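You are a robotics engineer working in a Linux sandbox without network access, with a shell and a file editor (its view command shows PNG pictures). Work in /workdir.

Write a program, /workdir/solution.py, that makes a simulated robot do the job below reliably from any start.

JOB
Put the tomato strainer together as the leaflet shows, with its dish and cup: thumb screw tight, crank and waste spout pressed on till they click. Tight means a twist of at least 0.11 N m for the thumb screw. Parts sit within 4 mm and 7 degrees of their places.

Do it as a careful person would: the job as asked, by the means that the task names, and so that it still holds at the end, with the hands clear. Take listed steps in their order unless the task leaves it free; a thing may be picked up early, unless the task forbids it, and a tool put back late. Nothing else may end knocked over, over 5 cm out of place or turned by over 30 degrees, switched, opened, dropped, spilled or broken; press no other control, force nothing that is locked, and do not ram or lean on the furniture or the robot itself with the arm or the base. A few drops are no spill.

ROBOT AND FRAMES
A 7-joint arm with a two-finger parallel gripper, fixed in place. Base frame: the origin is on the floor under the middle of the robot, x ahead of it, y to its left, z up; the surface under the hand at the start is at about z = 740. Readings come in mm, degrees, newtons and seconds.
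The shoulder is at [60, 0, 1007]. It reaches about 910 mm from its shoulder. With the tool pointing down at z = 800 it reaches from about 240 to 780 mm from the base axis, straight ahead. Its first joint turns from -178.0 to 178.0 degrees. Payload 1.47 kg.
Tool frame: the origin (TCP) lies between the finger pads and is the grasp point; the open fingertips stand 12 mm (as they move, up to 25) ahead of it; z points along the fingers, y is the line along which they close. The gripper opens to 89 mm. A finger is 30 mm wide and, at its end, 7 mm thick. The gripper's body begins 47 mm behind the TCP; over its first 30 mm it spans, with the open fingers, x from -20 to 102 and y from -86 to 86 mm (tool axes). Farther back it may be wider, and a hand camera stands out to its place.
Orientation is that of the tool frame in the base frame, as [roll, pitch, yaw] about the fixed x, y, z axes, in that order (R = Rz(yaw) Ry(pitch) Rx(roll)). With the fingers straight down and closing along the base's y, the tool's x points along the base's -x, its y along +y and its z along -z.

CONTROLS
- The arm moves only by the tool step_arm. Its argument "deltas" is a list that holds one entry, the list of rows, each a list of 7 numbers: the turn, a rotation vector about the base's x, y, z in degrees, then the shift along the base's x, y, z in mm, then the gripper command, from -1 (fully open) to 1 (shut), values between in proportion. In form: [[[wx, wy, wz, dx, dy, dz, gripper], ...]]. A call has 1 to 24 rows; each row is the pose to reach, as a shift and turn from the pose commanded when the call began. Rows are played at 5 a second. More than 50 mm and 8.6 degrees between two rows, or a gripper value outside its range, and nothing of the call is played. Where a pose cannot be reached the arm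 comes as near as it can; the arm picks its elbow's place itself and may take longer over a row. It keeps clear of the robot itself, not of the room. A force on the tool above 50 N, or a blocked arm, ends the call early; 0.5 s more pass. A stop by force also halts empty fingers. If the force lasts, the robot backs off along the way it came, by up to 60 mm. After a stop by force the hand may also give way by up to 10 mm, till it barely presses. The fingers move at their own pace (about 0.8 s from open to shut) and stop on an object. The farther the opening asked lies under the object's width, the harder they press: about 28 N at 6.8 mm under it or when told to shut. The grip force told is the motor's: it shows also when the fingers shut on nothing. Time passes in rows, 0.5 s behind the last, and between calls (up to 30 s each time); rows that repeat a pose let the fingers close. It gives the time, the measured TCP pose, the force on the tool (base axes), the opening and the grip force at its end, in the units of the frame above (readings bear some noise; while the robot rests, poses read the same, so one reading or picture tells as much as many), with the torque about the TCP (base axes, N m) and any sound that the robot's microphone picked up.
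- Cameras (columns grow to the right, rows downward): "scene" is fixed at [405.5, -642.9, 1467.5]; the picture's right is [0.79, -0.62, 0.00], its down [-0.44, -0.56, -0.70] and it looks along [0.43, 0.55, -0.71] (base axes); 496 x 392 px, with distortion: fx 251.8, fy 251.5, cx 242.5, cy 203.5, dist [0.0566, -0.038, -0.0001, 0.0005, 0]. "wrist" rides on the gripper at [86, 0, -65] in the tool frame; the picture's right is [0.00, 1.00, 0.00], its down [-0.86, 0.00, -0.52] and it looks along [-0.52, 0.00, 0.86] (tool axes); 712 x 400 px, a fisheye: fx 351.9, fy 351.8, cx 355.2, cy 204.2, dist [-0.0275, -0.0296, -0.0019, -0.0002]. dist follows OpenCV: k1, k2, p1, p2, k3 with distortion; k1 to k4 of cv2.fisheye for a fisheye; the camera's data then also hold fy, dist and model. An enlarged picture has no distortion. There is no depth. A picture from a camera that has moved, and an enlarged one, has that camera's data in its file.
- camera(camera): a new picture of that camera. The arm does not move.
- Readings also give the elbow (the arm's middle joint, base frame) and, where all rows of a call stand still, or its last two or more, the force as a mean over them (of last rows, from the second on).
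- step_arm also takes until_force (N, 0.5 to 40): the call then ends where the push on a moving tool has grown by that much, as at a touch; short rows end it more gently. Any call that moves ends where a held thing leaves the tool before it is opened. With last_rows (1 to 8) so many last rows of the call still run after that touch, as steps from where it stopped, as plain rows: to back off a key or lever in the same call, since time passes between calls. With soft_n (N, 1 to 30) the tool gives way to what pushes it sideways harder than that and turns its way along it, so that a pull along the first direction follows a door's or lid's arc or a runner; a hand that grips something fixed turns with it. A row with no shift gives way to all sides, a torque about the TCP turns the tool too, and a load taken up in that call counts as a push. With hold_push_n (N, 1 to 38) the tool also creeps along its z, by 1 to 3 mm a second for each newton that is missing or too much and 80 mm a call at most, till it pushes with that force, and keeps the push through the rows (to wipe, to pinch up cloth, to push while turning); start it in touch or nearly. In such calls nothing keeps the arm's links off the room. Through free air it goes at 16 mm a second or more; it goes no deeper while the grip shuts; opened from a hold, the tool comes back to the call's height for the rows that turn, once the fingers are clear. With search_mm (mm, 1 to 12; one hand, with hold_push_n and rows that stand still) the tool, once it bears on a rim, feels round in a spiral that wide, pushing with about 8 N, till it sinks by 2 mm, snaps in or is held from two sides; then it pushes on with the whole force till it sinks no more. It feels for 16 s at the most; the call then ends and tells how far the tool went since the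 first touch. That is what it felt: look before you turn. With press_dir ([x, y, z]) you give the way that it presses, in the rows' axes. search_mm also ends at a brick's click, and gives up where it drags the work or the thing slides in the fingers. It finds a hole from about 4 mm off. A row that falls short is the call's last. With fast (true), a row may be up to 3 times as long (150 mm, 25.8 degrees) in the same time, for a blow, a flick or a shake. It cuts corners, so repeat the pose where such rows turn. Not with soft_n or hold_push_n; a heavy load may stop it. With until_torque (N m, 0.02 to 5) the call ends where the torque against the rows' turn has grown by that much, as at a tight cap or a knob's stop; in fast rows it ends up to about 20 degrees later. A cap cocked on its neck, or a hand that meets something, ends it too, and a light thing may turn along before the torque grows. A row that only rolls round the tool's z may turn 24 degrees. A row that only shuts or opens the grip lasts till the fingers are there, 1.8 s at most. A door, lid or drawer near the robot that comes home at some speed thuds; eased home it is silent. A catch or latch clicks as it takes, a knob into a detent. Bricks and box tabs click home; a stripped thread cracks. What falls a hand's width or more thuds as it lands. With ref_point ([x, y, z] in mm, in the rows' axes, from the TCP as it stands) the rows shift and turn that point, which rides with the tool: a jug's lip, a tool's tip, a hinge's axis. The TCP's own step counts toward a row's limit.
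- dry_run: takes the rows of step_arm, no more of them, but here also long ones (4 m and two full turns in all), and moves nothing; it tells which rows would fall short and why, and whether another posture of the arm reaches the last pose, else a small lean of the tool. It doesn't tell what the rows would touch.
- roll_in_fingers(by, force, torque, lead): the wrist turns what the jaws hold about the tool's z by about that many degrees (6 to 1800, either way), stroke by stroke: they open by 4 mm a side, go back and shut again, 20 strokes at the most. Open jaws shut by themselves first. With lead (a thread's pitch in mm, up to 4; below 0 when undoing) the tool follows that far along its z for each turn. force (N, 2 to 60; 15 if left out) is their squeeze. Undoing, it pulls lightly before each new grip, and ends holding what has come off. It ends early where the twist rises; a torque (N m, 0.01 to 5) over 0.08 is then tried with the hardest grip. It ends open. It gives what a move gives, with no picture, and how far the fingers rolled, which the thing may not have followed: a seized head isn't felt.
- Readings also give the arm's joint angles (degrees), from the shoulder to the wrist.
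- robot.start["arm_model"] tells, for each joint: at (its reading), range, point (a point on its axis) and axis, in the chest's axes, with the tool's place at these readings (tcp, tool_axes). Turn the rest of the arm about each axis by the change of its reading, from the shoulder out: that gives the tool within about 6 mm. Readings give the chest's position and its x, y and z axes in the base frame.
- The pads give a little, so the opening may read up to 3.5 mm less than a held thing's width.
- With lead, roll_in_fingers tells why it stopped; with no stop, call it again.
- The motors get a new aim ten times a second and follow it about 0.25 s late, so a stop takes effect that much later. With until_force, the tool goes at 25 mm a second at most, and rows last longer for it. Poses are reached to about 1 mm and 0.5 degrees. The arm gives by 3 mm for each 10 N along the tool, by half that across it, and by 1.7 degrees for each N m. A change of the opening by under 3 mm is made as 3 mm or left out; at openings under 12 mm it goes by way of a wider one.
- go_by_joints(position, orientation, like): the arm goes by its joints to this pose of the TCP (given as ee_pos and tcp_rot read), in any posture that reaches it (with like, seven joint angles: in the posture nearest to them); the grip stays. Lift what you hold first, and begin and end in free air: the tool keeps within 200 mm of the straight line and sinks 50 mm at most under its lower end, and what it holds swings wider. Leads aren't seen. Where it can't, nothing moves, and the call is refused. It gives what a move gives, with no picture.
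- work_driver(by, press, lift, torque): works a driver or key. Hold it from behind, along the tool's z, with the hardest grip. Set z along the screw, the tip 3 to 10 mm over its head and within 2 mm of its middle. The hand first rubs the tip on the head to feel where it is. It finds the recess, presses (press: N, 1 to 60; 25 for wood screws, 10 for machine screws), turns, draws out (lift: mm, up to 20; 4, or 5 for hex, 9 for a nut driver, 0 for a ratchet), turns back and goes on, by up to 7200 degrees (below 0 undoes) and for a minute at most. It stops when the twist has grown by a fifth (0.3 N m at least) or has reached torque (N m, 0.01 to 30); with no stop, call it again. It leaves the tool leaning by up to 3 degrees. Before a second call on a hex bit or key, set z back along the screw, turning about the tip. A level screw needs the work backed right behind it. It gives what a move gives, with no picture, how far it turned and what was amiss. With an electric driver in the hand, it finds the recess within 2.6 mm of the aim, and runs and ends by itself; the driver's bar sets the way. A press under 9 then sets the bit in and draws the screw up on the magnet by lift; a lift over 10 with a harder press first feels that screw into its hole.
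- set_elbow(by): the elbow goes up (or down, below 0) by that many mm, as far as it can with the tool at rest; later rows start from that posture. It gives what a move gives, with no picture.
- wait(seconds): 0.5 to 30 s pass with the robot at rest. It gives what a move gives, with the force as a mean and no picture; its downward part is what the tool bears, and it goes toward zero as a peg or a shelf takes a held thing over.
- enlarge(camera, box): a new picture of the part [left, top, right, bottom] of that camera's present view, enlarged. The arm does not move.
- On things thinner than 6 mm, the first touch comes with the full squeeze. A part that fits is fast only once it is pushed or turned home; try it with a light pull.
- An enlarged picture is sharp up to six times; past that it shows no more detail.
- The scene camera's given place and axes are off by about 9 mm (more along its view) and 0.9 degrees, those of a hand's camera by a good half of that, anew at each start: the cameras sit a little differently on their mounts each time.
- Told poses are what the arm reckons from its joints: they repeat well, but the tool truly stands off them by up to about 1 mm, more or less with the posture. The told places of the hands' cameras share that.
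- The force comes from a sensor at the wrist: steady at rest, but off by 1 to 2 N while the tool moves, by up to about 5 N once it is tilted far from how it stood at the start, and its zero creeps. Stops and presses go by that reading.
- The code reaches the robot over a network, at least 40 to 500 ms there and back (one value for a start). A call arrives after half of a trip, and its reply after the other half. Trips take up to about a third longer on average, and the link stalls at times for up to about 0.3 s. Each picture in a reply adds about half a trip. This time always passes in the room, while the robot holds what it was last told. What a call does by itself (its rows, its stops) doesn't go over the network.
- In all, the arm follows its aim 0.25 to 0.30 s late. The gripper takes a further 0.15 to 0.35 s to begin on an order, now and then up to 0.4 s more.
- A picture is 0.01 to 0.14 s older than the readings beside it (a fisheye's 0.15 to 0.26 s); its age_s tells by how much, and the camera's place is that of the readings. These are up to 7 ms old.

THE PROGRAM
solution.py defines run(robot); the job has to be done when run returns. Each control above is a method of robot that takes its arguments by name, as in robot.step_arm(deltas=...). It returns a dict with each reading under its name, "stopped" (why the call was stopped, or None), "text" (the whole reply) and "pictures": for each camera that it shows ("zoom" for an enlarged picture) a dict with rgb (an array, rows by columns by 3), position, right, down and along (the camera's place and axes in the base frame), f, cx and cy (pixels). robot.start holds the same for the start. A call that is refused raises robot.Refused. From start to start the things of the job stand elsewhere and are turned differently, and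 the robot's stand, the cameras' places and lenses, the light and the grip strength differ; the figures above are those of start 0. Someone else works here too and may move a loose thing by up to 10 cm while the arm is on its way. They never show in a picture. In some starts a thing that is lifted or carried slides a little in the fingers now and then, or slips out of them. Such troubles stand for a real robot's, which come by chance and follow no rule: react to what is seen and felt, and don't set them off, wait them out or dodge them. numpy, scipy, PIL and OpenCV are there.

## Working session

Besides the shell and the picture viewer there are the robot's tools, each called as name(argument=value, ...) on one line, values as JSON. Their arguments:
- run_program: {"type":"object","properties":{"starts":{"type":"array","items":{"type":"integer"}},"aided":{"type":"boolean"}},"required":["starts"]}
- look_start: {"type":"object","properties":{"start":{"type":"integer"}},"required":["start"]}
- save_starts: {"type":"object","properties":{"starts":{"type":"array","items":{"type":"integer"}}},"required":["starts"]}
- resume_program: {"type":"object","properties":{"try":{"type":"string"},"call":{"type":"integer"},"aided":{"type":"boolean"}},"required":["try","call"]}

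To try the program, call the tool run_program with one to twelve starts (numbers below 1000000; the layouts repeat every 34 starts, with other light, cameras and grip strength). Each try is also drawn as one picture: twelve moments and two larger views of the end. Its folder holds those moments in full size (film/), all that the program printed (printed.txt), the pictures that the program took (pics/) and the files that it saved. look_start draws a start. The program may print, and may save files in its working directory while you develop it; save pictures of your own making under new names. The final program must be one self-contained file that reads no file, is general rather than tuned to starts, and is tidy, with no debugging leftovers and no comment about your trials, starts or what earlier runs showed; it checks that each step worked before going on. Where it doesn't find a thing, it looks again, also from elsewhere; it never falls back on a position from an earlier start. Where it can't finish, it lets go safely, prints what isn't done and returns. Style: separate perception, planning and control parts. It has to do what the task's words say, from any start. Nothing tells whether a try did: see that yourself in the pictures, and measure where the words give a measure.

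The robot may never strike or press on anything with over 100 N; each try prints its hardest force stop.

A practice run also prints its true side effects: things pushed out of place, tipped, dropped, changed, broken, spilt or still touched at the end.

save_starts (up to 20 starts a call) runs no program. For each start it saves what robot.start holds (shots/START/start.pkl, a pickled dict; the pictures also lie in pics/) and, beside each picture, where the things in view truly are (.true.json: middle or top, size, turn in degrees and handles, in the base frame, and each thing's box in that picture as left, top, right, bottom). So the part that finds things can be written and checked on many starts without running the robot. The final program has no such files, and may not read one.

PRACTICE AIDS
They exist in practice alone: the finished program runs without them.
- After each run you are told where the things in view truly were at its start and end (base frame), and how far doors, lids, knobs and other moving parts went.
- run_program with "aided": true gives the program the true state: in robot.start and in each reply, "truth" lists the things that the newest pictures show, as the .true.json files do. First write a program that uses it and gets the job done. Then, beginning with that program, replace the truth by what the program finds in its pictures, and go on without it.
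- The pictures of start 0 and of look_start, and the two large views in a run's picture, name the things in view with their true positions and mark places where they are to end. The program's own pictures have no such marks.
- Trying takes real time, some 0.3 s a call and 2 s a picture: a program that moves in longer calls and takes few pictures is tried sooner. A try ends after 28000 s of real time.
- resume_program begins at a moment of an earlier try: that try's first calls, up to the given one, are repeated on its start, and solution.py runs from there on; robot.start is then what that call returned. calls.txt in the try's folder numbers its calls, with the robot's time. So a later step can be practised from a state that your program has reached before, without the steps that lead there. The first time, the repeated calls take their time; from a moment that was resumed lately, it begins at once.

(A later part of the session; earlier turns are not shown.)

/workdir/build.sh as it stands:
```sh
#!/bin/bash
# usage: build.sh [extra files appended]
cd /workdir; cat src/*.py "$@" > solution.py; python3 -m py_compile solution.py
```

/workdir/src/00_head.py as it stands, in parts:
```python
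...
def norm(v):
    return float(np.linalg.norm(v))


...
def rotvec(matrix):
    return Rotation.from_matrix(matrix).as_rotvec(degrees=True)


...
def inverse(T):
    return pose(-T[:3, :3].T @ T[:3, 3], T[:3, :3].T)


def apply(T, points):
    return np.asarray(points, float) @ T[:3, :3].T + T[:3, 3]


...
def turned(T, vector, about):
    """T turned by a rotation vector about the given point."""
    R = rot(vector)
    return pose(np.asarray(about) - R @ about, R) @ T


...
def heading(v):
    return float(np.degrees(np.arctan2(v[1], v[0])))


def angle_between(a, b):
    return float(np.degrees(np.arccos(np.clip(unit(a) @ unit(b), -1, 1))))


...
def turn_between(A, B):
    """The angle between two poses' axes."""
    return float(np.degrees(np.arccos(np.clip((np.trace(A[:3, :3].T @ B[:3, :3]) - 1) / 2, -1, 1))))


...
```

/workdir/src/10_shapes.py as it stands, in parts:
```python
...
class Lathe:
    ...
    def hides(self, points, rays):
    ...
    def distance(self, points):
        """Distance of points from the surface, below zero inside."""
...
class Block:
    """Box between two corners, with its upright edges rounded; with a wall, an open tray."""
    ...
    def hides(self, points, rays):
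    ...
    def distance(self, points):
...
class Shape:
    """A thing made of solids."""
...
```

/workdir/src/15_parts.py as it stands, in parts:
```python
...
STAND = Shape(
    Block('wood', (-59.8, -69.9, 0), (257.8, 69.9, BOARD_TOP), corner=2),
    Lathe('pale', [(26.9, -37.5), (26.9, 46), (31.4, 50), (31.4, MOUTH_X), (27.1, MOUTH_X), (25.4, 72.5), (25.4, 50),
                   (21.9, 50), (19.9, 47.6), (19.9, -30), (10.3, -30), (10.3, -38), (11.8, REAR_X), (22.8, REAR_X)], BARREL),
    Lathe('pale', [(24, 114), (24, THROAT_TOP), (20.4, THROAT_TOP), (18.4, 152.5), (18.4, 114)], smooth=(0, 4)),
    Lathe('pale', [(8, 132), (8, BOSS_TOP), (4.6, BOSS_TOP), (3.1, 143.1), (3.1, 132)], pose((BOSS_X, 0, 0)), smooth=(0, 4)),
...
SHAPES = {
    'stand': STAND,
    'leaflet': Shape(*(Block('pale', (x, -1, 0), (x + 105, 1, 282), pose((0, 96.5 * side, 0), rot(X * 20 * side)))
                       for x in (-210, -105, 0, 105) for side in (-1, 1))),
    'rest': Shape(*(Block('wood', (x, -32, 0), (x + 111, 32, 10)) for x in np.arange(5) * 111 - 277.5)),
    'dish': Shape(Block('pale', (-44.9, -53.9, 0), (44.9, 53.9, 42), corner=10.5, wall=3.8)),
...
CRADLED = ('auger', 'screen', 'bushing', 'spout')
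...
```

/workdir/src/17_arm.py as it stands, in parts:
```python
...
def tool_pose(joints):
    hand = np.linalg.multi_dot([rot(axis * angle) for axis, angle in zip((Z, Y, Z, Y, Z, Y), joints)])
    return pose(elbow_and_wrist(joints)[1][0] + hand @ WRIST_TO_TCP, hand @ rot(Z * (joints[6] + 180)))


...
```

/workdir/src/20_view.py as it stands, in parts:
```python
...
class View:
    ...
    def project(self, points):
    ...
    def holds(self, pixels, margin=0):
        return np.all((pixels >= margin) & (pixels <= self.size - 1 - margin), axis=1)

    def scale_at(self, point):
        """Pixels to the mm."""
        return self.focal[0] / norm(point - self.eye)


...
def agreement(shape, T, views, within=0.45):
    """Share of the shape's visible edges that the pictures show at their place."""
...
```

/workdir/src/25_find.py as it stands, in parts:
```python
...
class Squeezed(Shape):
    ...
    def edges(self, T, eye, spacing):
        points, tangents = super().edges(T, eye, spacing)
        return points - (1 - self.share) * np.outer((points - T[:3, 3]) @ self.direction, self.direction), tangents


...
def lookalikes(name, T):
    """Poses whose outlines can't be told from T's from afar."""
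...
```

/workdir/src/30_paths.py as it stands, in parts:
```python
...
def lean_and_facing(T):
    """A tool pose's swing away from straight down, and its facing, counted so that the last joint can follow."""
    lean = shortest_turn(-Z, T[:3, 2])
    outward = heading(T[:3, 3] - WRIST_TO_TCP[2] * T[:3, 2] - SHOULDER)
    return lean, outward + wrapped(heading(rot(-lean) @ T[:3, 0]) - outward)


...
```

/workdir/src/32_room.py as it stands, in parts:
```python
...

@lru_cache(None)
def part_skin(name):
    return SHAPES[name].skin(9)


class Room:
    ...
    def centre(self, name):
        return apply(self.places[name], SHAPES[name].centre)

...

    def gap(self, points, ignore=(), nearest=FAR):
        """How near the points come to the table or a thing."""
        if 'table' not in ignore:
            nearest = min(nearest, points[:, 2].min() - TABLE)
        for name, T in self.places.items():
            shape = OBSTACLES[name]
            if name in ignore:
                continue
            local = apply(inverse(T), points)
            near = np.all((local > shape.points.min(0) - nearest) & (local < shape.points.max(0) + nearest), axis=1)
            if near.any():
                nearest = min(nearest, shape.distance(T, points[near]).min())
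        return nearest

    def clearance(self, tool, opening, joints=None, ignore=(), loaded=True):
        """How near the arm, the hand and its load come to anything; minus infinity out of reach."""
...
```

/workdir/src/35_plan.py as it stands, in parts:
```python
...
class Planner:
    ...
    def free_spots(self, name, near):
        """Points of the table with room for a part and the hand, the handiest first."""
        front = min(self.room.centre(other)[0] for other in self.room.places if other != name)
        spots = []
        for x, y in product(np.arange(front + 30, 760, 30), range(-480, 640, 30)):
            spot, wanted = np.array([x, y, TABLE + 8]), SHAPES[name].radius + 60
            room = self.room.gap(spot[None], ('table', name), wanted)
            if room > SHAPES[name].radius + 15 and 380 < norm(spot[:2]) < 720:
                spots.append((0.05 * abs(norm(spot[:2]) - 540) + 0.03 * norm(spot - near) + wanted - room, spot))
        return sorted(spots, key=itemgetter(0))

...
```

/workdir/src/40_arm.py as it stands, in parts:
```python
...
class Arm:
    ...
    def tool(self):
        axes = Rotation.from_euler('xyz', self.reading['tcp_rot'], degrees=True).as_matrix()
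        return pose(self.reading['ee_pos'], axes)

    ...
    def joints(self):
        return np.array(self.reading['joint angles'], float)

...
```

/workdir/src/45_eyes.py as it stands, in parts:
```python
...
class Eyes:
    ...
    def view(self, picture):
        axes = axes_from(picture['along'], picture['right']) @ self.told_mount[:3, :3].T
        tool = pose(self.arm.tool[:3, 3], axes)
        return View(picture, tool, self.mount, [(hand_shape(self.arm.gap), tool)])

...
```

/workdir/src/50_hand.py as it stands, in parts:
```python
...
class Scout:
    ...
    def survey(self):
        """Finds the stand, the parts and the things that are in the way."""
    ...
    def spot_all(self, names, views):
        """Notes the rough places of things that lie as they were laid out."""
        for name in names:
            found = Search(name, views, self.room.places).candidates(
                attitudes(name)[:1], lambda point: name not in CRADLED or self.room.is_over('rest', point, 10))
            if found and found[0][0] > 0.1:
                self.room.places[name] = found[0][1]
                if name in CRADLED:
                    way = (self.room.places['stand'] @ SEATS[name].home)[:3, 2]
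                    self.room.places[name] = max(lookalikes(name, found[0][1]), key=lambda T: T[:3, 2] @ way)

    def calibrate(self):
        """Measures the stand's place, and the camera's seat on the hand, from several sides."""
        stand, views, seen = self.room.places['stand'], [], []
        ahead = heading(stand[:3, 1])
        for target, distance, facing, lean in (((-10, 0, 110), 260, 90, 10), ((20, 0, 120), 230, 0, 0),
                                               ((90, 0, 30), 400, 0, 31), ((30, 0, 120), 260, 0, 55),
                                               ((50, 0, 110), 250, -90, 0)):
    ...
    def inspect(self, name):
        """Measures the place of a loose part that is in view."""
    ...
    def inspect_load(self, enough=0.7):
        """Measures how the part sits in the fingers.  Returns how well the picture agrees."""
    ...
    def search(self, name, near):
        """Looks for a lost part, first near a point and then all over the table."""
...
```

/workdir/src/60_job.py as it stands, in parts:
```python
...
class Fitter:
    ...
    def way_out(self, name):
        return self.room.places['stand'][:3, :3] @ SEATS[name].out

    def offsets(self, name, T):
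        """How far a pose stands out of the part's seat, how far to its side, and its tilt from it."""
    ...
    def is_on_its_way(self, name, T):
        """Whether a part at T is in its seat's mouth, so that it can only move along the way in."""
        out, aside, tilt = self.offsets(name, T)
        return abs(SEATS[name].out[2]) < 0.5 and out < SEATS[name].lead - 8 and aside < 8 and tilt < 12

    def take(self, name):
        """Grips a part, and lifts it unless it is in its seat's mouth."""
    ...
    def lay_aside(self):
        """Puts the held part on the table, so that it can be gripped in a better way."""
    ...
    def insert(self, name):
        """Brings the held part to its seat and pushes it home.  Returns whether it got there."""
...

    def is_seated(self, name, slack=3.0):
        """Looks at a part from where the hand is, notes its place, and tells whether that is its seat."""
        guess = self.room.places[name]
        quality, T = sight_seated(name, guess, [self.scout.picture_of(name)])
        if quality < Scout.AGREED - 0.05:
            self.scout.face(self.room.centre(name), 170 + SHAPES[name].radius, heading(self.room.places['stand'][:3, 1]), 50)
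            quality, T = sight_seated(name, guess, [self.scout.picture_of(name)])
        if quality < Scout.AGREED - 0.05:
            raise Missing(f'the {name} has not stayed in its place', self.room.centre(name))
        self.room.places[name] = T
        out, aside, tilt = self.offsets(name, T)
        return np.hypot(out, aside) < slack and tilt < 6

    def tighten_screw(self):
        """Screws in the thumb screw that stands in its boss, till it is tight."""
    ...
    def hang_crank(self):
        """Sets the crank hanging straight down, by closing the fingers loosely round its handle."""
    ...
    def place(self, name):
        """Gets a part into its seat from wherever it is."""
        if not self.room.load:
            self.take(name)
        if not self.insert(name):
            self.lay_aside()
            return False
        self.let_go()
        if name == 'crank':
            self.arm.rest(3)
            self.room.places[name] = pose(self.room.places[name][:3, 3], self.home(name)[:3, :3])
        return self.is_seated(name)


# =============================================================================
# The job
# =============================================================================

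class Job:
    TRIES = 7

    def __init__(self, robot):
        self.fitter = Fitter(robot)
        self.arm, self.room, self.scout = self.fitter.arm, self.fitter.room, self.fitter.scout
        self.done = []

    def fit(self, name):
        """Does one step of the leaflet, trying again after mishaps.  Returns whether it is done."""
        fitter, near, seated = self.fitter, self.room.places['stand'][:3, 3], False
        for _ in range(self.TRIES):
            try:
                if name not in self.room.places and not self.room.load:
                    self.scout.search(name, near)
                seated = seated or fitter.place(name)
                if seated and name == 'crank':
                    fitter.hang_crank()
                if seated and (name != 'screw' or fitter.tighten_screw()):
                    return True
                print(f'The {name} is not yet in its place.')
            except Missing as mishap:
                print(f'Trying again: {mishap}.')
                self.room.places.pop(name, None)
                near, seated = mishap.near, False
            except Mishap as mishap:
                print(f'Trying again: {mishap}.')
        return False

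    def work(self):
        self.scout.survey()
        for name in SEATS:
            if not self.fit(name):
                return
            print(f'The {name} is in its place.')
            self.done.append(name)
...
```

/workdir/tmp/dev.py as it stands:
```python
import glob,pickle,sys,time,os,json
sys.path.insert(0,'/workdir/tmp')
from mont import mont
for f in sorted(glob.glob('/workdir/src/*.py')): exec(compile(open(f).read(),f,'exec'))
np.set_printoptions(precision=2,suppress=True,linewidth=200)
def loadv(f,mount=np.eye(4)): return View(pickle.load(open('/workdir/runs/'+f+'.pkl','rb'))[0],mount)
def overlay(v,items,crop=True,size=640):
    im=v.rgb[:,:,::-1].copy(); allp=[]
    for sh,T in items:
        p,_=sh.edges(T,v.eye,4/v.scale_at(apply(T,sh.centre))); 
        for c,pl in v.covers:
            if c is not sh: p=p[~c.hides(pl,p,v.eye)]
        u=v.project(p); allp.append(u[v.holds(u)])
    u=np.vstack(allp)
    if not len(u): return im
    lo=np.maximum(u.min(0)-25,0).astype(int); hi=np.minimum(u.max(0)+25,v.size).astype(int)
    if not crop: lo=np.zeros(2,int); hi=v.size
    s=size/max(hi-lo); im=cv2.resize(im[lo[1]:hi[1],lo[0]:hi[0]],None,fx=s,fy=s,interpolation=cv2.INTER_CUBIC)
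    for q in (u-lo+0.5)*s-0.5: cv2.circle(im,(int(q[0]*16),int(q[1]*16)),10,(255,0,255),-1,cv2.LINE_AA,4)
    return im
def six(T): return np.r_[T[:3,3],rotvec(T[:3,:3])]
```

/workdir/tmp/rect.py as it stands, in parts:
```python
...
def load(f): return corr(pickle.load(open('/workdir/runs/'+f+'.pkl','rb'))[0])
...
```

```bash
cd /workdir && python3 - <<'E'
def sub(f,a,b):
    s=open(f).read(); assert s.count(a)==1,(f,a,s.count(a)); open(f,'w').write(s.replace(a,b))
sub('src/50_hand.py','''                if name in CRADLED:
                    way = (self.room.places['stand'] @ SEATS[name].home)[:3, 2]
                    self.room.places[name] = max(lookalikes(name, found[0][1]), key=lambda T: T[:3, 2] @ way)
''','''                if name in CRADLED:
                    self.lay_along_rest(name)

    def lay_along_rest(self, name):
        """A cradled part lies along the drying rest, the way round that it goes in."""
        places = self.room.places
        along = places['rest'][:3, 0]
        along = along * np.sign(along @ (places['stand'] @ SEATS[name].home)[:3, 2])
        places[name] = turned(places[name], Z * (heading(along) - heading(places[name][:3, 2])), self.room.centre(name))
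''')
sub('src/32_room.py','''

@lru_cache(None)
def part_skin''','''
# What has to be free about the stand: where the crank swings, and where auger and screen come in.
WORK_SPACE = Shape(Block('pale', (-160, -95, 0), (-40, 95, 200)), Block('pale', (75, -60, 60), (400, 60, 200)))


@lru_cache(None)
def part_skin''')
sub('src/32_room.py','''    def gap(self, points''','''    def from_work_space(self, points):
        return WORK_SPACE.distance(self.places['stand'], points).min()

    def is_in_the_way(self, name):
        return name in self.places and self.from_work_space(apply(self.places[name], part_skin(name))) < 0

    def gap(self, points''')
sub('src/35_plan.py',"room = self.room.gap(spot[None], ('table', name), wanted)","room = min(self.room.gap(spot[None], ('table', name), wanted), self.room.from_work_space([spot + Z * 60]) + 10)")
sub('src/60_job.py','''    def fit(self, name):
        """Does one step of the leaflet, trying again after mishaps.  Returns whether it is done."""
        fitter, near, seated = self.fitter, self.room.places['stand'][:3, 3], False
        for _ in range(self.TRIES):
            try:
                if name not in self.room.places and not self.room.load:
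                    self.scout.search(name, near)
                seated = seated or fitter.place(name)
                if seated and name == 'crank':
                    fitter.hang_crank()
                if seated and (name != 'screw' or fitter.tighten_screw()):
                    return True
                print(f'The {name} is not yet in its place.')
            except Missing as mishap:
                print(f'Trying again: {mishap}.')
                self.room.places.pop(name, None)
                near, seated = mishap.near, False
            except Mishap as mishap:
                print(f'Trying again: {mishap}.')
        return False

    def work(self):
        self.scout.survey()
        for name in SEATS:
            if not self.fit(name):
                return
''','''    def persist(self, action, name):
        """Does something with a part, trying again after mishaps.  Returns whether it is done."""
        near = self.room.places['stand'][:3, 3]
        for _ in range(self.TRIES):
            try:
                if name not in self.room.places and not self.room.load:
                    self.scout.search(name, near)
                if action(name):
                    return True
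                print(f'Trying again: the {name} is not yet where it should be.')
            except Missing as mishap:
                print(f'Trying again: {mishap}.')
                self.room.places.pop(name, None)
                near = mishap.near
            except Mishap as mishap:
                print(f'Trying again: {mishap}.')
        return False

    def work(self):
        self.scout.survey()
        for name in SEATS:
            for other in ('plunger', 'hopper') if name in ('bushing', 'crank') else ():
                if self.room.is_in_the_way(other) and not self.persist(self.fitter.clear_away, other):
                    return
            if not self.persist(self.fitter.fit, name):
                return
''')
sub('src/60_job.py','''        return self.is_seated(name)

''','''        return self.is_seated(name)

    def fit(self, name):
        """One step of the leaflet.  Returns whether it is done."""
        there = name in self.room.places and self.is_home(name) and name not in ('crank', 'spout')
        if not there and not self.place(name):
            return False
        if name == 'crank':
            self.hang_crank()
        return name != 'screw' or self.tighten_screw()

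    def clear_away(self, name):
        """Moves a part out of the way of the work.  Returns whether it is."""
        if not self.room.load:
            self.take(name)
        self.scout.inspect_load()
        self.lay_aside()
        self.scout.inspect(name)
        return not self.room.is_in_the_way(name)

''')
sub('src/60_job.py','''    def is_seated(self, name, slack=3.0):''','''    def is_home(self, name):
        out, aside, tilt = self.offsets(name, self.room.places[name])
        return np.hypot(max(out, 0) if name == 'screw' else out, aside) < 3 and tilt < 6

    def is_seated(self, name):''')
sub('src/60_job.py','''        out, aside, tilt = self.offsets(name, T)
        return np.hypot(out, aside) < slack and tilt < 6
''','''        return self.is_home(name)
''')
E
cat > tmp/devlog.py <<'E'


# ---------------------------------------------------------------- dev logging
import pickle as _pk, time as _tm, traceback as _tb, os as _os
np.set_printoptions(precision=1, suppress=True, linewidth=200)
RESUME = globals().get('RESUME'); STOP_AFTER = globals().get('STOP_AFTER'); ONLY = globals().get('ONLY')
_NM={'pulp dish':'dish','skins cup':'cup','strainer auger':'auger','strainer screen':'screen','shaft bushing':'bushing','strainer hopper':'hopper','strainer plunger':'plunger','thumb screw':'screw','strainer crank':'crank','waste spout':'spout','drying rest':'rest','peg block':'block'}
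class _D: calls=0; clock=0.0; truth={}; n=0; job=None; t0=_tm.process_time()
def _six(T): return np.r_[T[:3,3],rotvec(T[:3,:3])]
def _desc(T):
    if T is None: return 'None'
    l,f=lean_and_facing(T); return f'{T[:3,3].round()} lean {norm(l):.0f}>{heading(T[:3,2]):.0f} face {f:.0f}'
def _log(*a): print(f'[{_D.calls} {_D.clock:.0f}s]',*a,flush=True)
class _Robot:
    def __init__(s,r): s.r=r; s.start=r.start; s.Refused=r.Refused
    def __getattr__(s,name):
        def call(**k):
            try: rep=getattr(s.r,name)(**k)
            except s.r.Refused as e:
                _D.calls+=1; _log('REFUSED',name,str(e)[:200]); raise
            _D.calls+=1; _D.clock=rep.get('clock',_D.clock)
            h=[l for l in rep['text'].splitlines() if 'heard' in l]
            if rep.get('stopped') or h: _log('  ',name,'stopped:',str(rep.get('stopped'))[:90],h,'F',np.array(rep.get('ft_force',[0]*3)),'gap',rep.get('finger_gap'))
            tr=rep.get('truth') or []
            if rep.get('pictures'):
                for t in (tr.get('things',[]) if isinstance(tr,dict) else tr):
                    n=_NM.get(t['name'],t['name']); old=_D.truth.get(n); _D.truth[n]=t
                    if old and n!=getattr(_D,'cur',None) and norm(np.array(old['centre'])-t['centre'])>4: _log('   TRUTH moved',n,old['centre'],'->',t['centre'],t['yaw'],t['tilt'])
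            return rep
        return call
def _overlay(v,items,size=480):
    im=v.rgb[:,:,::-1].copy(); s=size/max(v.size); im=cv2.resize(im,None,fx=s,fy=s,interpolation=cv2.INTER_AREA)
    for sh,T in items:
        p,_=sh.edges(T,v.eye,7/v.scale_at(apply(T,sh.centre)))
        for c,pl in v.covers:
            if c is not sh and type(sh) is Shape or c is v.covers[0][0]: p=p[~c.hides(pl,p,v.eye)]
        u=v.project(p)
        for q in (u[v.holds(u)]+0.5)*s-0.5: cv2.circle(im,(int(q[0]*16),int(q[1]*16)),10,(255,0,255),-1,cv2.LINE_AA,4)
    return im
def _save(tag,v,items,size=480):
    cv2.imwrite(f'o{_D.calls:04d}_{tag}.jpg',_overlay(v,items,size),[cv2.IMWRITE_JPEG_QUALITY,88])
def _dump(tag,*x): _pk.dump(x,open(f'd{_D.calls:04d}_{tag}.pkl','wb'))
def _slim(v):
    import copy; w=copy.copy(v); w.__dict__={k:x for k,x in v.__dict__.items() if k not in('lab','colours','rgb','covers')}
    nm={id(s):n for n,s in SHAPES.items()}
    return dict(w.__dict__,png=cv2.imencode('.png',v.rgb)[1],gap=_D.job.arm.gap,covers=[(nm[id(c)],T) for c,T in v.covers[1:]])
def _err(n,T):
    t=_D.truth.get(n); return '' if not t else f"err {apply(T,SHAPES[n].centre)-t['centre']} (true {t['centre']} {t['yaw']}/{t['tilt']})"
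def _wrapf(name,post):
    f=globals()[name]
    def g(*a,**k):
        r=f(*a,**k); post(r,*a,**k); return r
    globals()[name]=g
def _wrapm(cls,name,pre=None,post=None):
    f=getattr(cls,name)
    def g(s,*a,**k):
        if pre: pre(s,*a,**k)
        r=f(s,*a,**k)
        if post: post(r,s,*a,**k)
        return r
    setattr(cls,name,g)
def _p_lying(r,n,guess,views,free=False):
    _log(f'   lying {n} q={r[0]:.2f} moved {(r[1]-guess)[:3,3]} {turn_between(r[1],guess):.0f}deg',_err(n,r[1])); _save('lying_'+n,views[0],[(SHAPES[n],r[1])]); _dump('lying_'+n,guess,[_slim(v) for v in views],r)
def _p_held(r,n,held,view,gap,enough):
    _log(f'   held {n} q={r[0]:.2f} gap {gap} change {_six(r[1]@inverse(held))}',_err(n,view.tool@r[1])); _save('held_'+n,view,[(SHAPES[n],view.tool@r[1])]); _dump('held_'+n,held,[_slim(view)],r)
def _p_seated(r,n,guess,views):
    _log(f'   seated {n} q={r[0]:.2f} offsets {np.array(_D.job.fitter.offsets(n,r[1]))} in stand {_six(inverse(_D.job.room.places["stand"])@r[1])[:3]}',_err(n,r[1])); _save('seated_'+n,views[0],[(SHAPES[n],r[1])]); _dump('seated_'+n,guess,[_slim(v) for v in views],r)
_wrapf('sight_lying',_p_lying); _wrapf('sight_held',_p_held); _wrapf('sight_seated',_p_seated)
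def _p_cal(r,seen,mount,views):
    _log('   stand',_six(r[0]),'mount',_six(inverse(mount)@r[1]).round(2).tolist(),'agree',[round(agreement(STAND,r[0],[v]),2) for v in views])
    for i,v in enumerate(views): _save(f'cal{i}',v,[(STAND,r[0])])
_wrapf('fit_stand_and_mount',_p_cal)
def _p_spot(r,s,names,views):
    if 'screw' in names:
        _log('   spotted',' '.join(f"{n}:"+(f"{norm(s.room.centre(n)-_D.truth[n]['centre']):.0f}" if n in _D.truth else '?') if n in s.room.places else n+':NONE' for n in names))
        for i,v in enumerate(views): _save(f'survey{i}',v,[(SHAPES[n],T) for n,T in s.room.places.items()],712)
        _dump('survey',[_slim(v) for v in views],dict(s.room.places),dict(_D.truth))
_wrapm(Scout,'spot_all',post=_p_spot)
_wrapm(Scout,'stand_from_here',post=lambda r,s,near:_log('   stand from here',apply(r@inverse(s.room.places['stand']),near)-near))
_wrapm(Scout,'search',pre=lambda s,n,near:_log(' search',n,near))
_wrapm(Scout,'confirm',post=lambda r,s,n,T:_log('   confirm',n,T[:3,3],r))
def _p_route(r,s,start,j,goal,op,bj=True):
    if r is None: _log('   NO ROUTE',bj,_desc(start),'->',_desc(goal),f'{s.clearance(start,op,j):.0f} {s.clearance(goal,op):.0f}')
_wrapm(Room,'route',post=_p_route)
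def _p_grasp(r,s,n,place,home,near=None,regrip=True):
    if regrip: _log(f'  grasp {n} cost {r[0]:.0f}',*((f'#{GRIPS[n].index(r[1][0])}',_desc(r[1][1])) if r[1] else ()))
_wrapm(Planner,'grasp',post=_p_grasp)
_wrapm(Planner,'laying',post=lambda r,s,n,*a:_log('  laying',n,_desc(r)))
_wrapm(Fitter,'take',post=lambda r,s,n:_log('  took',n,'gap',s.arm.gap,s.arm.reading['finger_force']))
def _p_push(r,s,n,tool):
    _log('  push',n,r,f'short by {(s.arm.tool-tool)[:3,3]@s.way_out(n):.1f}',_desc(tool),'F',s.arm.force,'gap',s.arm.gap,'j',s.arm.joints.round())
_wrapm(Fitter,'push_home',post=_p_push)
_wrapm(Fitter,'tighten_screw',post=lambda r,s:_log('  tighten',r))
_wrapm(Arm,'roll',post=lambda r,s,*a:_log('   roll',[l for l in s.reading['text'].splitlines() if 'roll' in l.lower()][:2],s.tool[:3,3]))
_wrapm(Fitter,'hang_crank',pre=lambda s:_log('  hang crank',f"{angle_between(s.room.places['crank'][:3,0],-Z):.1f}"))
def _p_persist(s,action,n):
    _D.cur=n; e=s.scout.eyes
    _log('STEP',action.__name__,n,f'cpu {_tm.process_time()-_D.t0:.0f}')
    _pk.dump(dict(lens=e.lens,mount=e.mount,told=e.told_mount,tone=e.tone,places=s.room.places,load=s.room.load,opening=s.arm.opening,done=s.done,calls=_D.calls,truth=_D.truth),open(f's{_D.calls:04d}_{n}.state','wb'))
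    if STOP_AFTER and STOP_AFTER in s.done: raise SystemExit
_wrapm(Job,'persist',pre=_p_persist)
_Job_init=Job.__init__
def _init(s,robot):
    global SEATS
    d=_pk.load(open('/workdir/runs/'+RESUME,'rb')) if RESUME else None
    if d: robot.start=dict(robot.start,pictures={'wrist':d['lens']})
    _Job_init(s,robot); _D.job=s
    if d:
        e=s.scout.eyes; e.mount,e.told_mount,e.tone=d['mount'],d['told'],d['tone']; s.room.places=d['places']; s.room.load=d['load']; s.arm.opening=d['opening']; _D.calls=d['calls']; _D.truth=d['truth']
        s.scout.survey=lambda:None; p=s.persist
        s.persist=lambda a,n: True if n in d['done'] else p(a,n)
Job.__init__=_init
_run=run
def run(robot):
    try: _run(_Robot(robot))
    except SystemExit: _log('stopped for dev')
    except Exception: print(_tb.format_exc()[-1500:])
    _log(f'END cpu {_tm.process_time()-_D.t0:.0f}')
E
./build.sh tmp/devlog.py; python3 - <<'E'
import sys; sys.path.insert(0,'/workdir/tmp')
from dev import *
T=tool_pose(np.array([81.3, -63.1, -49.0, 126.3, -43.4, 101.8, -137.1])); print(T)
E
```

```text
[[  -1.      0.     -0.    390.97]
 [   0.      1.     -0.    -15.81]
 [   0.     -0.     -1.   1048.08]
 [   0.      0.      0.      1.  ]]
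```

run_program(starts=[1,2,4,7], aided=true)

```text
start 1: the program ran to its end; ended at 1208 s after 654 calls; force stops 0; side effects: none; picture: runs/020_start1/film.png
truly, at the start (base frame, mm): pulp dish middle [576.0, -297.0, 761.0], turned 93.0 degrees; skins cup middle [706.0, -237.0, 766.0], turned 78.0 degrees; strainer auger middle [468.0, 41.0, 787.0], turned -91.0 degrees; strainer screen middle [464.0, -172.0, 786.0], turned -91.0 degrees; shaft bushing middle [470.0, 199.0, 786.0], turned -91.0 degrees; strainer hopper middle [847.0, 288.0, 784.0], turned -150.0 degrees; strainer plunger middle [650.0, 327.0, 804.0], turned -28.0 degrees; thumb screw middle [530.0, 590.0, 752.0], turned 23.0 degrees; strainer crank middle [487.0, 284.0, 751.0], turned -175.0 degrees; waste spout middle [462.0, -297.0, 786.0], turned -117.0 degrees; drying rest middle [466.0, -55.0, 763.0], turned -91.0 degrees
truly, at the end (base frame, mm): pulp dish middle [670.0, 47.0, 778.0], turned -91.0 degrees; skins cup middle [774.0, -180.0, 766.0], turned -7.0 degrees; strainer auger middle [670.0, 128.0, 844.0], turned 180.0 degrees; strainer screen middle [639.0, -372.0, 761.0], turned 72.0 degrees; shaft bushing middle [470.0, 199.0, 786.0], turned -175.0 degrees; strainer hopper middle [847.0, 288.0, 784.0], turned -150.0 degrees; strainer plunger middle [650.0, 327.0, 804.0], turned -28.0 degrees; thumb screw middle [530.0, 590.0, 752.0], turned 23.0 degrees; strainer crank middle [487.0, 284.0, 751.0], turned -175.0 degrees; waste spout middle [463.0, -297.0, 786.0], turned -16.0 degrees; drying rest middle [466.0, -55.0, 763.0], turned -91.0 degrees

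[605 1131s]   grasp screen cost 16 #0 [ 623. -334.  774.] lean 9>-146 face 34
[609 1141s]    lying screen q=0.76 moved [ 0.1 -0.  -0.3] 0deg err [-0.3  0.4 -0.1] (true [616.0, -339.0, 761.0] 164.0/99)
[609 1141s]   grasp screen cost 16 #0 [ 623. -334.  773.] lean 9>-146 face 34
[613 1150s]   took screen gap 36.9 26.2
[615 1151s]    held screen q=0.28 gap 36.9 change [ 7.2 -1.  -0.4  0.  -0.9 -2.1] err [13.3 -5.8 -0.8] (true [615.0, -339.0, 806.0] 155.0/98)
[620 1159s]    stand from here [ 0.  0. -0.]
[623 1163s]    held screen q=0.29 gap 36.9 change [  0.1  -0.8   3.4   0.1 -16.8  -0.5] err [-11.1  -4.4  -1.7] (true [683.0, -45.0, 844.0] -7.0/89)
[626 1166s]    held screen q=0.32 gap 36.9 change [-5.6 -0.7  2.2  0.1 -7.2 -0.2] err [-10.3   3.   -5.1] (true [681.0, -49.0, 846.0] -54.0/72)
[629 1169s]    held screen q=0.30 gap 36.9 change [ 4.2 -1.1  3.7 -0.6 -5.8  1. ] err [-8.8 -0.8 -6.2] (true [680.0, -56.0, 850.0] -62.0/65)
[630 1172s]    step_arm stopped: stopped in row 10: the force on the tool changed by as much as was asked; the commanded po [] F [ 0.6 -0.9 -1.8] gap 36.9
[630 1172s]   push screen False short by 108.9 [679.  67. 867.] lean 31>-89 face -92 F [ 0.6 -0.9 -1.8] gap 36.9 j [ 14.  37. -10.  86. -28.  64. 112.]
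[634 1176s]    held screen q=0.36 gap 36.9 change [-1.9 -0.9  1.7  1.5 -5.3 -2.1] err [-7.9  0.8 -9.1] (true [679.0, -52.0, 851.0] -65.0/59)
[637 1178s]    held screen q=0.42 gap 36.9 change [-0.5 -0.5  0.6  0.7 -1.4 -0.9] err [-6.6  0.8 -9.9] (true [677.0, -54.0, 855.0] -68.0/54)
[638 1182s]    step_arm stopped: stopped in row 11: the force on the tool changed by as much as was asked; the commanded po [] F [ 1.  -1.7 -1.7] gap 36.9
[638 1182s]   push screen False short by 93.2 [676.  67. 871.] lean 37>-91 face -96 F [ 1.  -1.7 -1.7] gap 36.9 j [ 19.  41. -13.  82. -31.  69. 119.]
[642 1186s]    held screen q=0.43 gap 36.9 change [ 2.4  0.2  0.7  0.4 -4.8 -0.5] err [-6.5  0.5 -9.2] (true [676.0, -54.0, 855.0] -69.0/52)
[643 1187s]   laying screen [ 615. -355.  786.] lean 33>-30 face -38
[647 1197s]    step_arm stopped: stopped in row 8: the force on the tool changed by as much as was asked; the commanded pos [] F [ 0.  -0.3 -1.1] gap 36.9
[648 1198s]    step_arm stopped: stopped in row 4: the force on the tool changed by as much as was asked; the commanded pos [] F [ 0.5 -0.2 -0.4] gap 36.9
Trying again: the screen is not yet where it should be.
Not done: screen, screw, bushing, crank, spout, hopper, plunger.
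[654 1208s] END cpu 91

start 2: the program ran to its end; ended at 1322 s after 708 calls; force stops 0; side effects: strainer auger on the floor; picture: runs/020_start2/film.png
truly, at the start (base frame, mm): pulp dish middle [599.0, -318.0, 761.0], turned 87.0 degrees; skins cup middle [457.0, -328.0, 766.0], turned -38.0 degrees; strainer auger middle [475.0, 138.0, 787.0], turned -92.0 degrees; strainer screen middle [466.0, -75.0, 786.0], turned -92.0 degrees; shaft bushing middle [481.0, 296.0, 786.0], turned -92.0 degrees; strainer hopper middle [739.0, 200.0, 784.0], turned 38.0 degrees; strainer plunger middle [754.0, 434.0, 804.0], turned -58.0 degrees; thumb screw middle [687.0, 327.0, 752.0], turned -67.0 degrees; strainer crank middle [555.0, 432.0, 751.0], turned 179.0 degrees; waste spout middle [461.0, -200.0, 786.0], turned -119.0 degrees; drying rest middle [471.0, 42.0, 763.0], turned -92.0 degrees
truly, at the end (base frame, mm): pulp dish middle [620.0, 96.0, 775.0], turned 89.0 degrees; skins cup middle [531.0, 35.0, 774.0], turned -70.0 degrees; strainer screen middle [466.0, -75.0, 786.0], turned -92.0 degrees; shaft bushing middle [481.0, 296.0, 786.0], turned 178.0 degrees; strainer hopper middle [739.0, 200.0, 784.0], turned 38.0 degrees; strainer plunger middle [754.0, 434.0, 804.0], turned -58.0 degrees; thumb screw middle [687.0, 327.0, 752.0], turned -67.0 degrees; strainer crank middle [555.0, 432.0, 751.0], turned 179.0 degrees; waste spout middle [461.0, -200.0, 786.0], turned -98.0 degrees; drying rest middle [471.0, 42.0, 763.0], turned -92.0 degrees
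00.0, 19.0] 77.0/90)
[608 1129s]    confirm auger [1057.3   57.   770.9] False
[616 1146s]    lying auger q=0.15 moved [-1.5 -0.3  0.4] 59deg err [409.9 345.5 757.7] (true [562.0, -300.0, 19.0] 77.0/90)
[616 1146s]    lying auger q=0.17 moved [-3.8  1.7 -4.3] 3deg err [405.  346.2 742.6] (true [562.0, -300.0, 19.0] 77.0/90)
[616 1146s]    lying auger q=0.16 moved [-0.3 -3.2  1.1] 179deg err [391.9 349.5 770.8] (true [562.0, -300.0, 19.0] 77.0/90)
[616 1146s]    confirm auger [1010.1   61.3  786. ] False
Trying again: the auger is not to be seen.
[619 1155s]  search auger [ 479.4 -420.5  788.9]
[636 1185s]    lying auger q=0.12 moved [-0.4 -1.6 -0.3] 112deg err [352.1 -48.3 740.6] (true [562.0, -300.0, 19.0] 77.0/90)
[636 1185s]    confirm auger [ 803.3 -327.5  770.9] False
[660 1224s]    lying auger q=0.16 moved [-0.2 -1.2 -1.1] 179deg err [394.8 336.9 766. ] (true [562.0, -300.0, 19.0] 77.0/90)
[660 1224s]    confirm auger [1031.1   37.7  786. ] False
[666 1234s]    lying auger q=0.15 moved [-1.7  1.5  1.1] 15deg err [384.7 337.9 741.9] (true [562.0, -300.0, 19.0] 77.0/90)
[666 1234s]    confirm auger [838.6  79.4 770.9] False
[675 1254s]    lying auger q=0.14 moved [3.4 0.1 4.1] 122deg err [396.9 350.1 755.4] (true [562.0, -300.0, 19.0] 77.0/90)
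[675 1254s]    lying auger q=0.14 moved [-1.3  0.5 -0.3] 2deg err [396.5 348.4 766.6] (true [562.0, -300.0, 19.0] 77.0/90)
[675 1254s]    lying auger q=0.15 moved [-1.3  0.7 -1.1] 2deg err [398.8 348.3 769. ] (true [562.0, -300.0, 19.0] 77.0/90)
[675 1254s]    confirm auger [809.2  92.  786. ] False
[681 1267s]    lying auger q=0.12 moved [1.4 3.  3.7] 110deg err [390.8 346.2 738.8] (true [562.0, -300.0, 19.0] 77.0/90)
[681 1267s]    confirm auger [1012.5   44.3  759. ] False
[692 1287s]    lying auger q=0.15 moved [-1.2 -0.7 -3.7] 178deg err [394.6 331.2 741.3] (true [562.0, -300.0, 19.0] 77.0/90)
[692 1287s]    confirm auger [1052.3   46.3  759. ] False
[702 1306s]    lying auger q=0.41 moved [-2.2 -2.5 -1.1] 121deg err [485.4 358.3 887.7] (true [562.0, -300.0, 19.0] 77.0/90)
[702 1306s]    lying auger q=0.12 moved [-0.9  0.3  0.9] 118deg err [390.6 293.8 741.2] (true [562.0, -300.0, 19.0] 77.0/90)
[702 1306s]    lying auger q=0.15 moved [0.4 0.3 0.8] 171deg err [392.4 310.3 740.7] (true [562.0, -300.0, 19.0] 77.0/90)
[702 1306s]    confirm auger [1041.9   76.4  786. ] False
Trying again: the auger is not to be seen.
Not done: auger, screen, screw, bushing, crank, spout, hopper, plunger.
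[708 1321s] END cpu 97

start 4: the program ran to its end; ended at 104 s after 66 calls; force stops 0; side effects: strainer dish is still touched; picture: runs/020_start4/film.png
truly, at the start (base frame, mm): pulp dish middle [590.0, -169.0, 761.0], turned 41.0 degrees; skins cup middle [770.0, 188.0, 766.0], turned -144.0 degrees; strainer auger middle [453.0, 62.0, 787.0], turned -89.0 degrees; strainer screen middle [458.0, -152.0, 786.0], turned -89.0 degrees; shaft bushing middle [450.0, 220.0, 786.0], turned -89.0 degrees; strainer hopper middle [752.0, 476.0, 784.0], turned -121.0 degrees; strainer plunger middle [451.0, 639.0, 804.0], turned -140.0 degrees; thumb screw middle [583.0, 385.0, 752.0], turned 13.0 degrees; strainer crank middle [463.0, 337.0, 751.0], turned 166.0 degrees; waste spout middle [461.0, -277.0, 786.0], turned -115.0 degrees; drying rest middle [456.0, -34.0, 763.0], turned -89.0 degrees
truly, at the end (base frame, mm): pulp dish middle [626.0, 9.0, 825.0], turned -89.0 degrees; skins cup middle [770.0, 188.0, 766.0], turned -144.0 degrees; strainer auger middle [453.0, 62.0, 787.0], turned -89.0 degrees; strainer screen middle [458.0, -152.0, 786.0], turned -89.0 degrees; shaft bushing middle [450.0, 220.0, 786.0], turned -89.0 degrees; strainer hopper middle [752.0, 476.0, 784.0], turned -121.0 degrees; strainer plunger middle [451.0, 639.0, 804.0], turned -140.0 degrees; thumb screw middle [583.0, 385.0, 752.0], turned 13.0 degrees; strainer crank middle [463.0, 337.0, 751.0], turned 166.0 degrees; drying rest middle [456.0, -34.0, 763.0], turned -89.0 degrees; tomato strainer leaflet middle [880.0, -187.0, 873.0], turned -75.0 degrees
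 gap 2.7 22.7
[37 67s]    held dish q=0.33 gap 2.7 change [-4.1 -0.1  1.4 -0.2 22.   0.5] err [-63.3 -60.7   0.3] (true [590.0, -168.0, 806.0] 41.0/0)
[42 78s]    stand from here [ 0.2  0.3 -0. ]
[45 81s]    held dish q=0.30 gap 2.7 change [ 0.2 -0.   0.2 -0.1  0.9  0.2] err [-4.3 85.6 -1.9] (true [624.0, 9.0, 822.0] -90.0/22)
[46 84s]    step_arm stopped: stopped in row 9: the force on the tool changed by as much as was asked; the commanded pos [] F [-1.3  0.2  0.4] gap 2.7
[46 84s]   push dish False short by 21.7 [616.  52. 796.] lean 23>-1 face 181 F [-1.3  0.2  0.4] gap 2.7 j [ -12.   20.   15.  127.  -33.   12. -148.]
[50 88s]    held dish q=0.58 gap 2.7 change [-2.3  0.1  1.6  0.3 11.9 -0.2] err [-6.2 85.6 -4.6] (true [625.0, 10.0, 824.0] -90.0/23)
[53 91s]    held dish q=0.27 gap 2.7 change [-5.9 -0.2  1.2 -0.4 21.3  0.2] err [-8.  85.7 -3.4] (true [626.0, 9.0, 825.0] -89.0/34)
[54 92s]   laying dish None
Trying again: no pose of the hand is in reach and clear.
[56 94s]    held dish q=0.51 gap 2.7 change [-0.4 -0.  11.9 -0.2  1.4 -0.3] err [ -1.6  85.7 -13. ] (true [626.0, 9.0, 825.0] -89.0/34)
[56 94s]   laying dish None
Trying again: no pose of the hand is in reach and clear.
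[58 96s]    held dish q=0.48 gap 2.7 change [ 0.1 -0.2  0.2 -0.5  0.1 -0. ] err [ -1.8  85.7 -13. ] (true [626.0, 9.0, 825.0] -89.0/34)
[58 96s]   laying dish None
Trying again: no pose of the hand is in reach and clear.
[60 98s]    held dish q=0.49 gap 2.7 change [-7.   0.1  1.   0.1  3.1 -0.2] err [  2.9  85.8 -10.5] (true [626.0, 9.0, 825.0] -89.0/34)
[60 98s]   laying dish None
Trying again: no pose of the hand is in reach and clear.
[62 100s]    held dish q=0.50 gap 2.7 change [ 0.2 -0.  -0.4 -0.1  0.3 -0.1] err [  2.2  85.8 -10.4] (true [626.0, 9.0, 825.0] -89.0/34)
[62 100s]   laying dish None
Trying again: no pose of the hand is in reach and clear.
[64 102s]    held dish q=0.51 gap 2.7 change [-0.1 -0.3  6.7 -0.5 -3.3  0.1] err [  7.4  85.8 -14.5] (true [626.0, 9.0, 825.0] -89.0/34)
[64 102s]   laying dish None
Trying again: no pose of the hand is in reach and clear.
[66 104s]    held dish q=0.47 gap 2.7 change [ 0.7  0.3  4.2  0.3 -2.7  0.1] err [ 10.9  85.9 -17.6] (true [626.0, 9.0, 825.0] -89.0/34)
[66 104s]   laying dish None
Trying again: no pose of the hand is in reach and clear.
[66 104s]   laying dish None
Stopped: no pose of the hand is in reach and clear.
Not done: dish, cup, auger, screen, screw, bushing, crank, spout, hopper, plunger.
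[66 104s] END cpu 19

start 7: the program ran to its end; ended at 587 s after 307 calls; force stops 0; side effects: none; picture: runs/020_start7/film.png
truly, at the start (base frame, mm): pulp dish middle [647.0, -261.0, 761.0], turned -136.0 degrees; skins cup middle [527.0, -444.0, 766.0], turned 66.0 degrees; strainer auger middle [480.0, -1.0, 787.0], turned -89.0 degrees; strainer screen middle [483.0, -214.0, 786.0], turned -89.0 degrees; shaft bushing middle [478.0, 157.0, 786.0], turned -90.0 degrees; strainer hopper middle [764.0, 126.0, 784.0], turned 18.0 degrees; strainer plunger middle [666.0, 270.0, 804.0], turned -69.0 degrees; thumb screw middle [646.0, 412.0, 752.0], turned -148.0 degrees; strainer crank middle [489.0, 292.0, 751.0], turned 161.0 degrees; waste spout middle [484.0, -339.0, 786.0], turned -116.0 degrees; peg block middle [500.0, 422.0, 752.0], turned -90.0 degrees; drying rest middle [481.0, -97.0, 763.0], turned -89.0 degrees
truly, at the end (base frame, mm): pulp dish middle [643.0, -90.0, 781.0], turned 90.0 degrees; skins cup middle [527.0, -444.0, 766.0], turned 66.0 degrees; strainer auger middle [480.0, -1.0, 787.0], turned -89.0 degrees; strainer screen middle [483.0, -214.0, 786.0], turned -89.0 degrees; shaft bushing middle [478.0, 157.0, 786.0], turned -90.0 degrees; strainer hopper middle [764.0, 126.0, 784.0], turned 18.0 degrees; strainer plunger middle [666.0, 270.0, 804.0], turned -69.0 degrees; thumb screw middle [646.0, 412.0, 752.0], turned -148.0 degrees; strainer crank middle [489.0, 292.0, 751.0], turned 161.0 degrees; waste spout middle [484.0, -339.0, 786.0], turned -116.0 degrees; drying rest middle [481.0, -97.0, 763.0], turned -89.0 degrees
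4.7 740. ] False
[267 498s]    lying dish q=0.48 moved [ 0.2  0.2 -0.1] 0deg err [ 0.5 -0.8 -0.7] (true [643.0, -90.0, 781.0] 90.0/0)
[267 498s]    lying dish q=0.48 moved [6.3 0.1 4.8] 9deg err [ 0.5 -0.8 -0.7] (true [643.0, -90.0, 781.0] 90.0/0)
[267 498s]    lying dish q=0.42 moved [-6.4  0.4  5.4] 8deg err [ 1.4 -0.3 -2.6] (true [643.0, -90.0, 781.0] 90.0/0)
[267 498s]    confirm dish [ 643.3 -106.6  740. ] False
[273 513s]    lying dish q=0.12 moved [-2.   1.6  0.7] 6deg err [ 335.3 -222.   -14.2] (true [643.0, -90.0, 781.0] 90.0/0)
[273 513s]    lying dish q=0.22 moved [ 1.7  0.6 -1.3] 1deg err [ 338.4 -222.9  -21.3] (true [643.0, -90.0, 781.0] 90.0/0)
[273 513s]    lying dish q=0.22 moved [ 1.7  0.6 -1.3] 1deg err [ 338.4 -222.9  -21.3] (true [643.0, -90.0, 781.0] 90.0/0)
[273 513s]    confirm dish [ 913.8 -382.8  740. ] False
[284 537s]    lying dish q=0.51 moved [-5.9  0.5  3.5] 9deg err [ 0.6 -0.2 -0.7] (true [643.0, -90.0, 781.0] 90.0/0)
[284 537s]    lying dish q=0.51 moved [-5.9  0.5  3.5] 9deg err [ 0.6 -0.2 -0.7] (true [643.0, -90.0, 781.0] 90.0/0)
[284 537s]    lying dish q=0.50 moved [-6.5  0.7  6.1] 9deg err [ 0.6 -0.5 -0.8] (true [643.0, -90.0, 781.0] 90.0/0)
[284 537s]    confirm dish [ 648.6 -102.6  782. ] True
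[284 537s]   grasp dish cost 10 #6 [ 644. -133.  802.] lean 1>-89 face 0
[288 547s]    lying dish q=0.47 moved [-0.1 -0.2  0.6] 1deg err [ 0.4 -0.7 -0.1] (true [643.0, -90.0, 781.0] 90.0/0)
[288 547s]    lying dish q=0.47 moved [-0.1 -0.2  0.6] 1deg err [ 0.4 -0.7 -0.1] (true [643.0, -90.0, 781.0] 90.0/0)
Trying again: the dish is not where it was.
[288 547s]  search dish [643.6 -90.2 780.3]
[299 568s]    lying dish q=0.49 moved [0.5 0.2 0. ] 1deg err [ 0.4 -0.7 -0.5] (true [643.0, -90.0, 781.0] 90.0/0)
[299 568s]    lying dish q=0.47 moved [1.  0.4 0.1] 2deg err [ 0.5 -0.6 -0.5] (true [643.0, -90.0, 781.0] 90.0/0)
[299 568s]    lying dish q=0.51 moved [-0.2  0.9 -0.1] 5deg err [ 0.5 -0.2 -0.5] (true [643.0, -90.0, 781.0] 90.0/0)
[299 568s]    confirm dish [651.9 -90.8 740. ] True
[299 568s]   grasp dish cost 9 #6 [ 643. -133.  802.] lean 1>-91 face -0
[303 578s]    lying dish q=0.43 moved [-0.9 -0.4  0.3] 1deg err [-0.6 -0.8 -0.2] (true [643.0, -90.0, 781.0] 90.0/0)
[303 578s]    lying dish q=0.43 moved [-0.9 -0.4  0.3] 1deg err [-0.6 -0.8 -0.2] (true [643.0, -90.0, 781.0] 90.0/0)
Trying again: the dish is not where it was.
Not done: dish, cup, auger, screen, screw, bushing, crank, spout, hopper, plunger.
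[307 586s] END cpu 50
```

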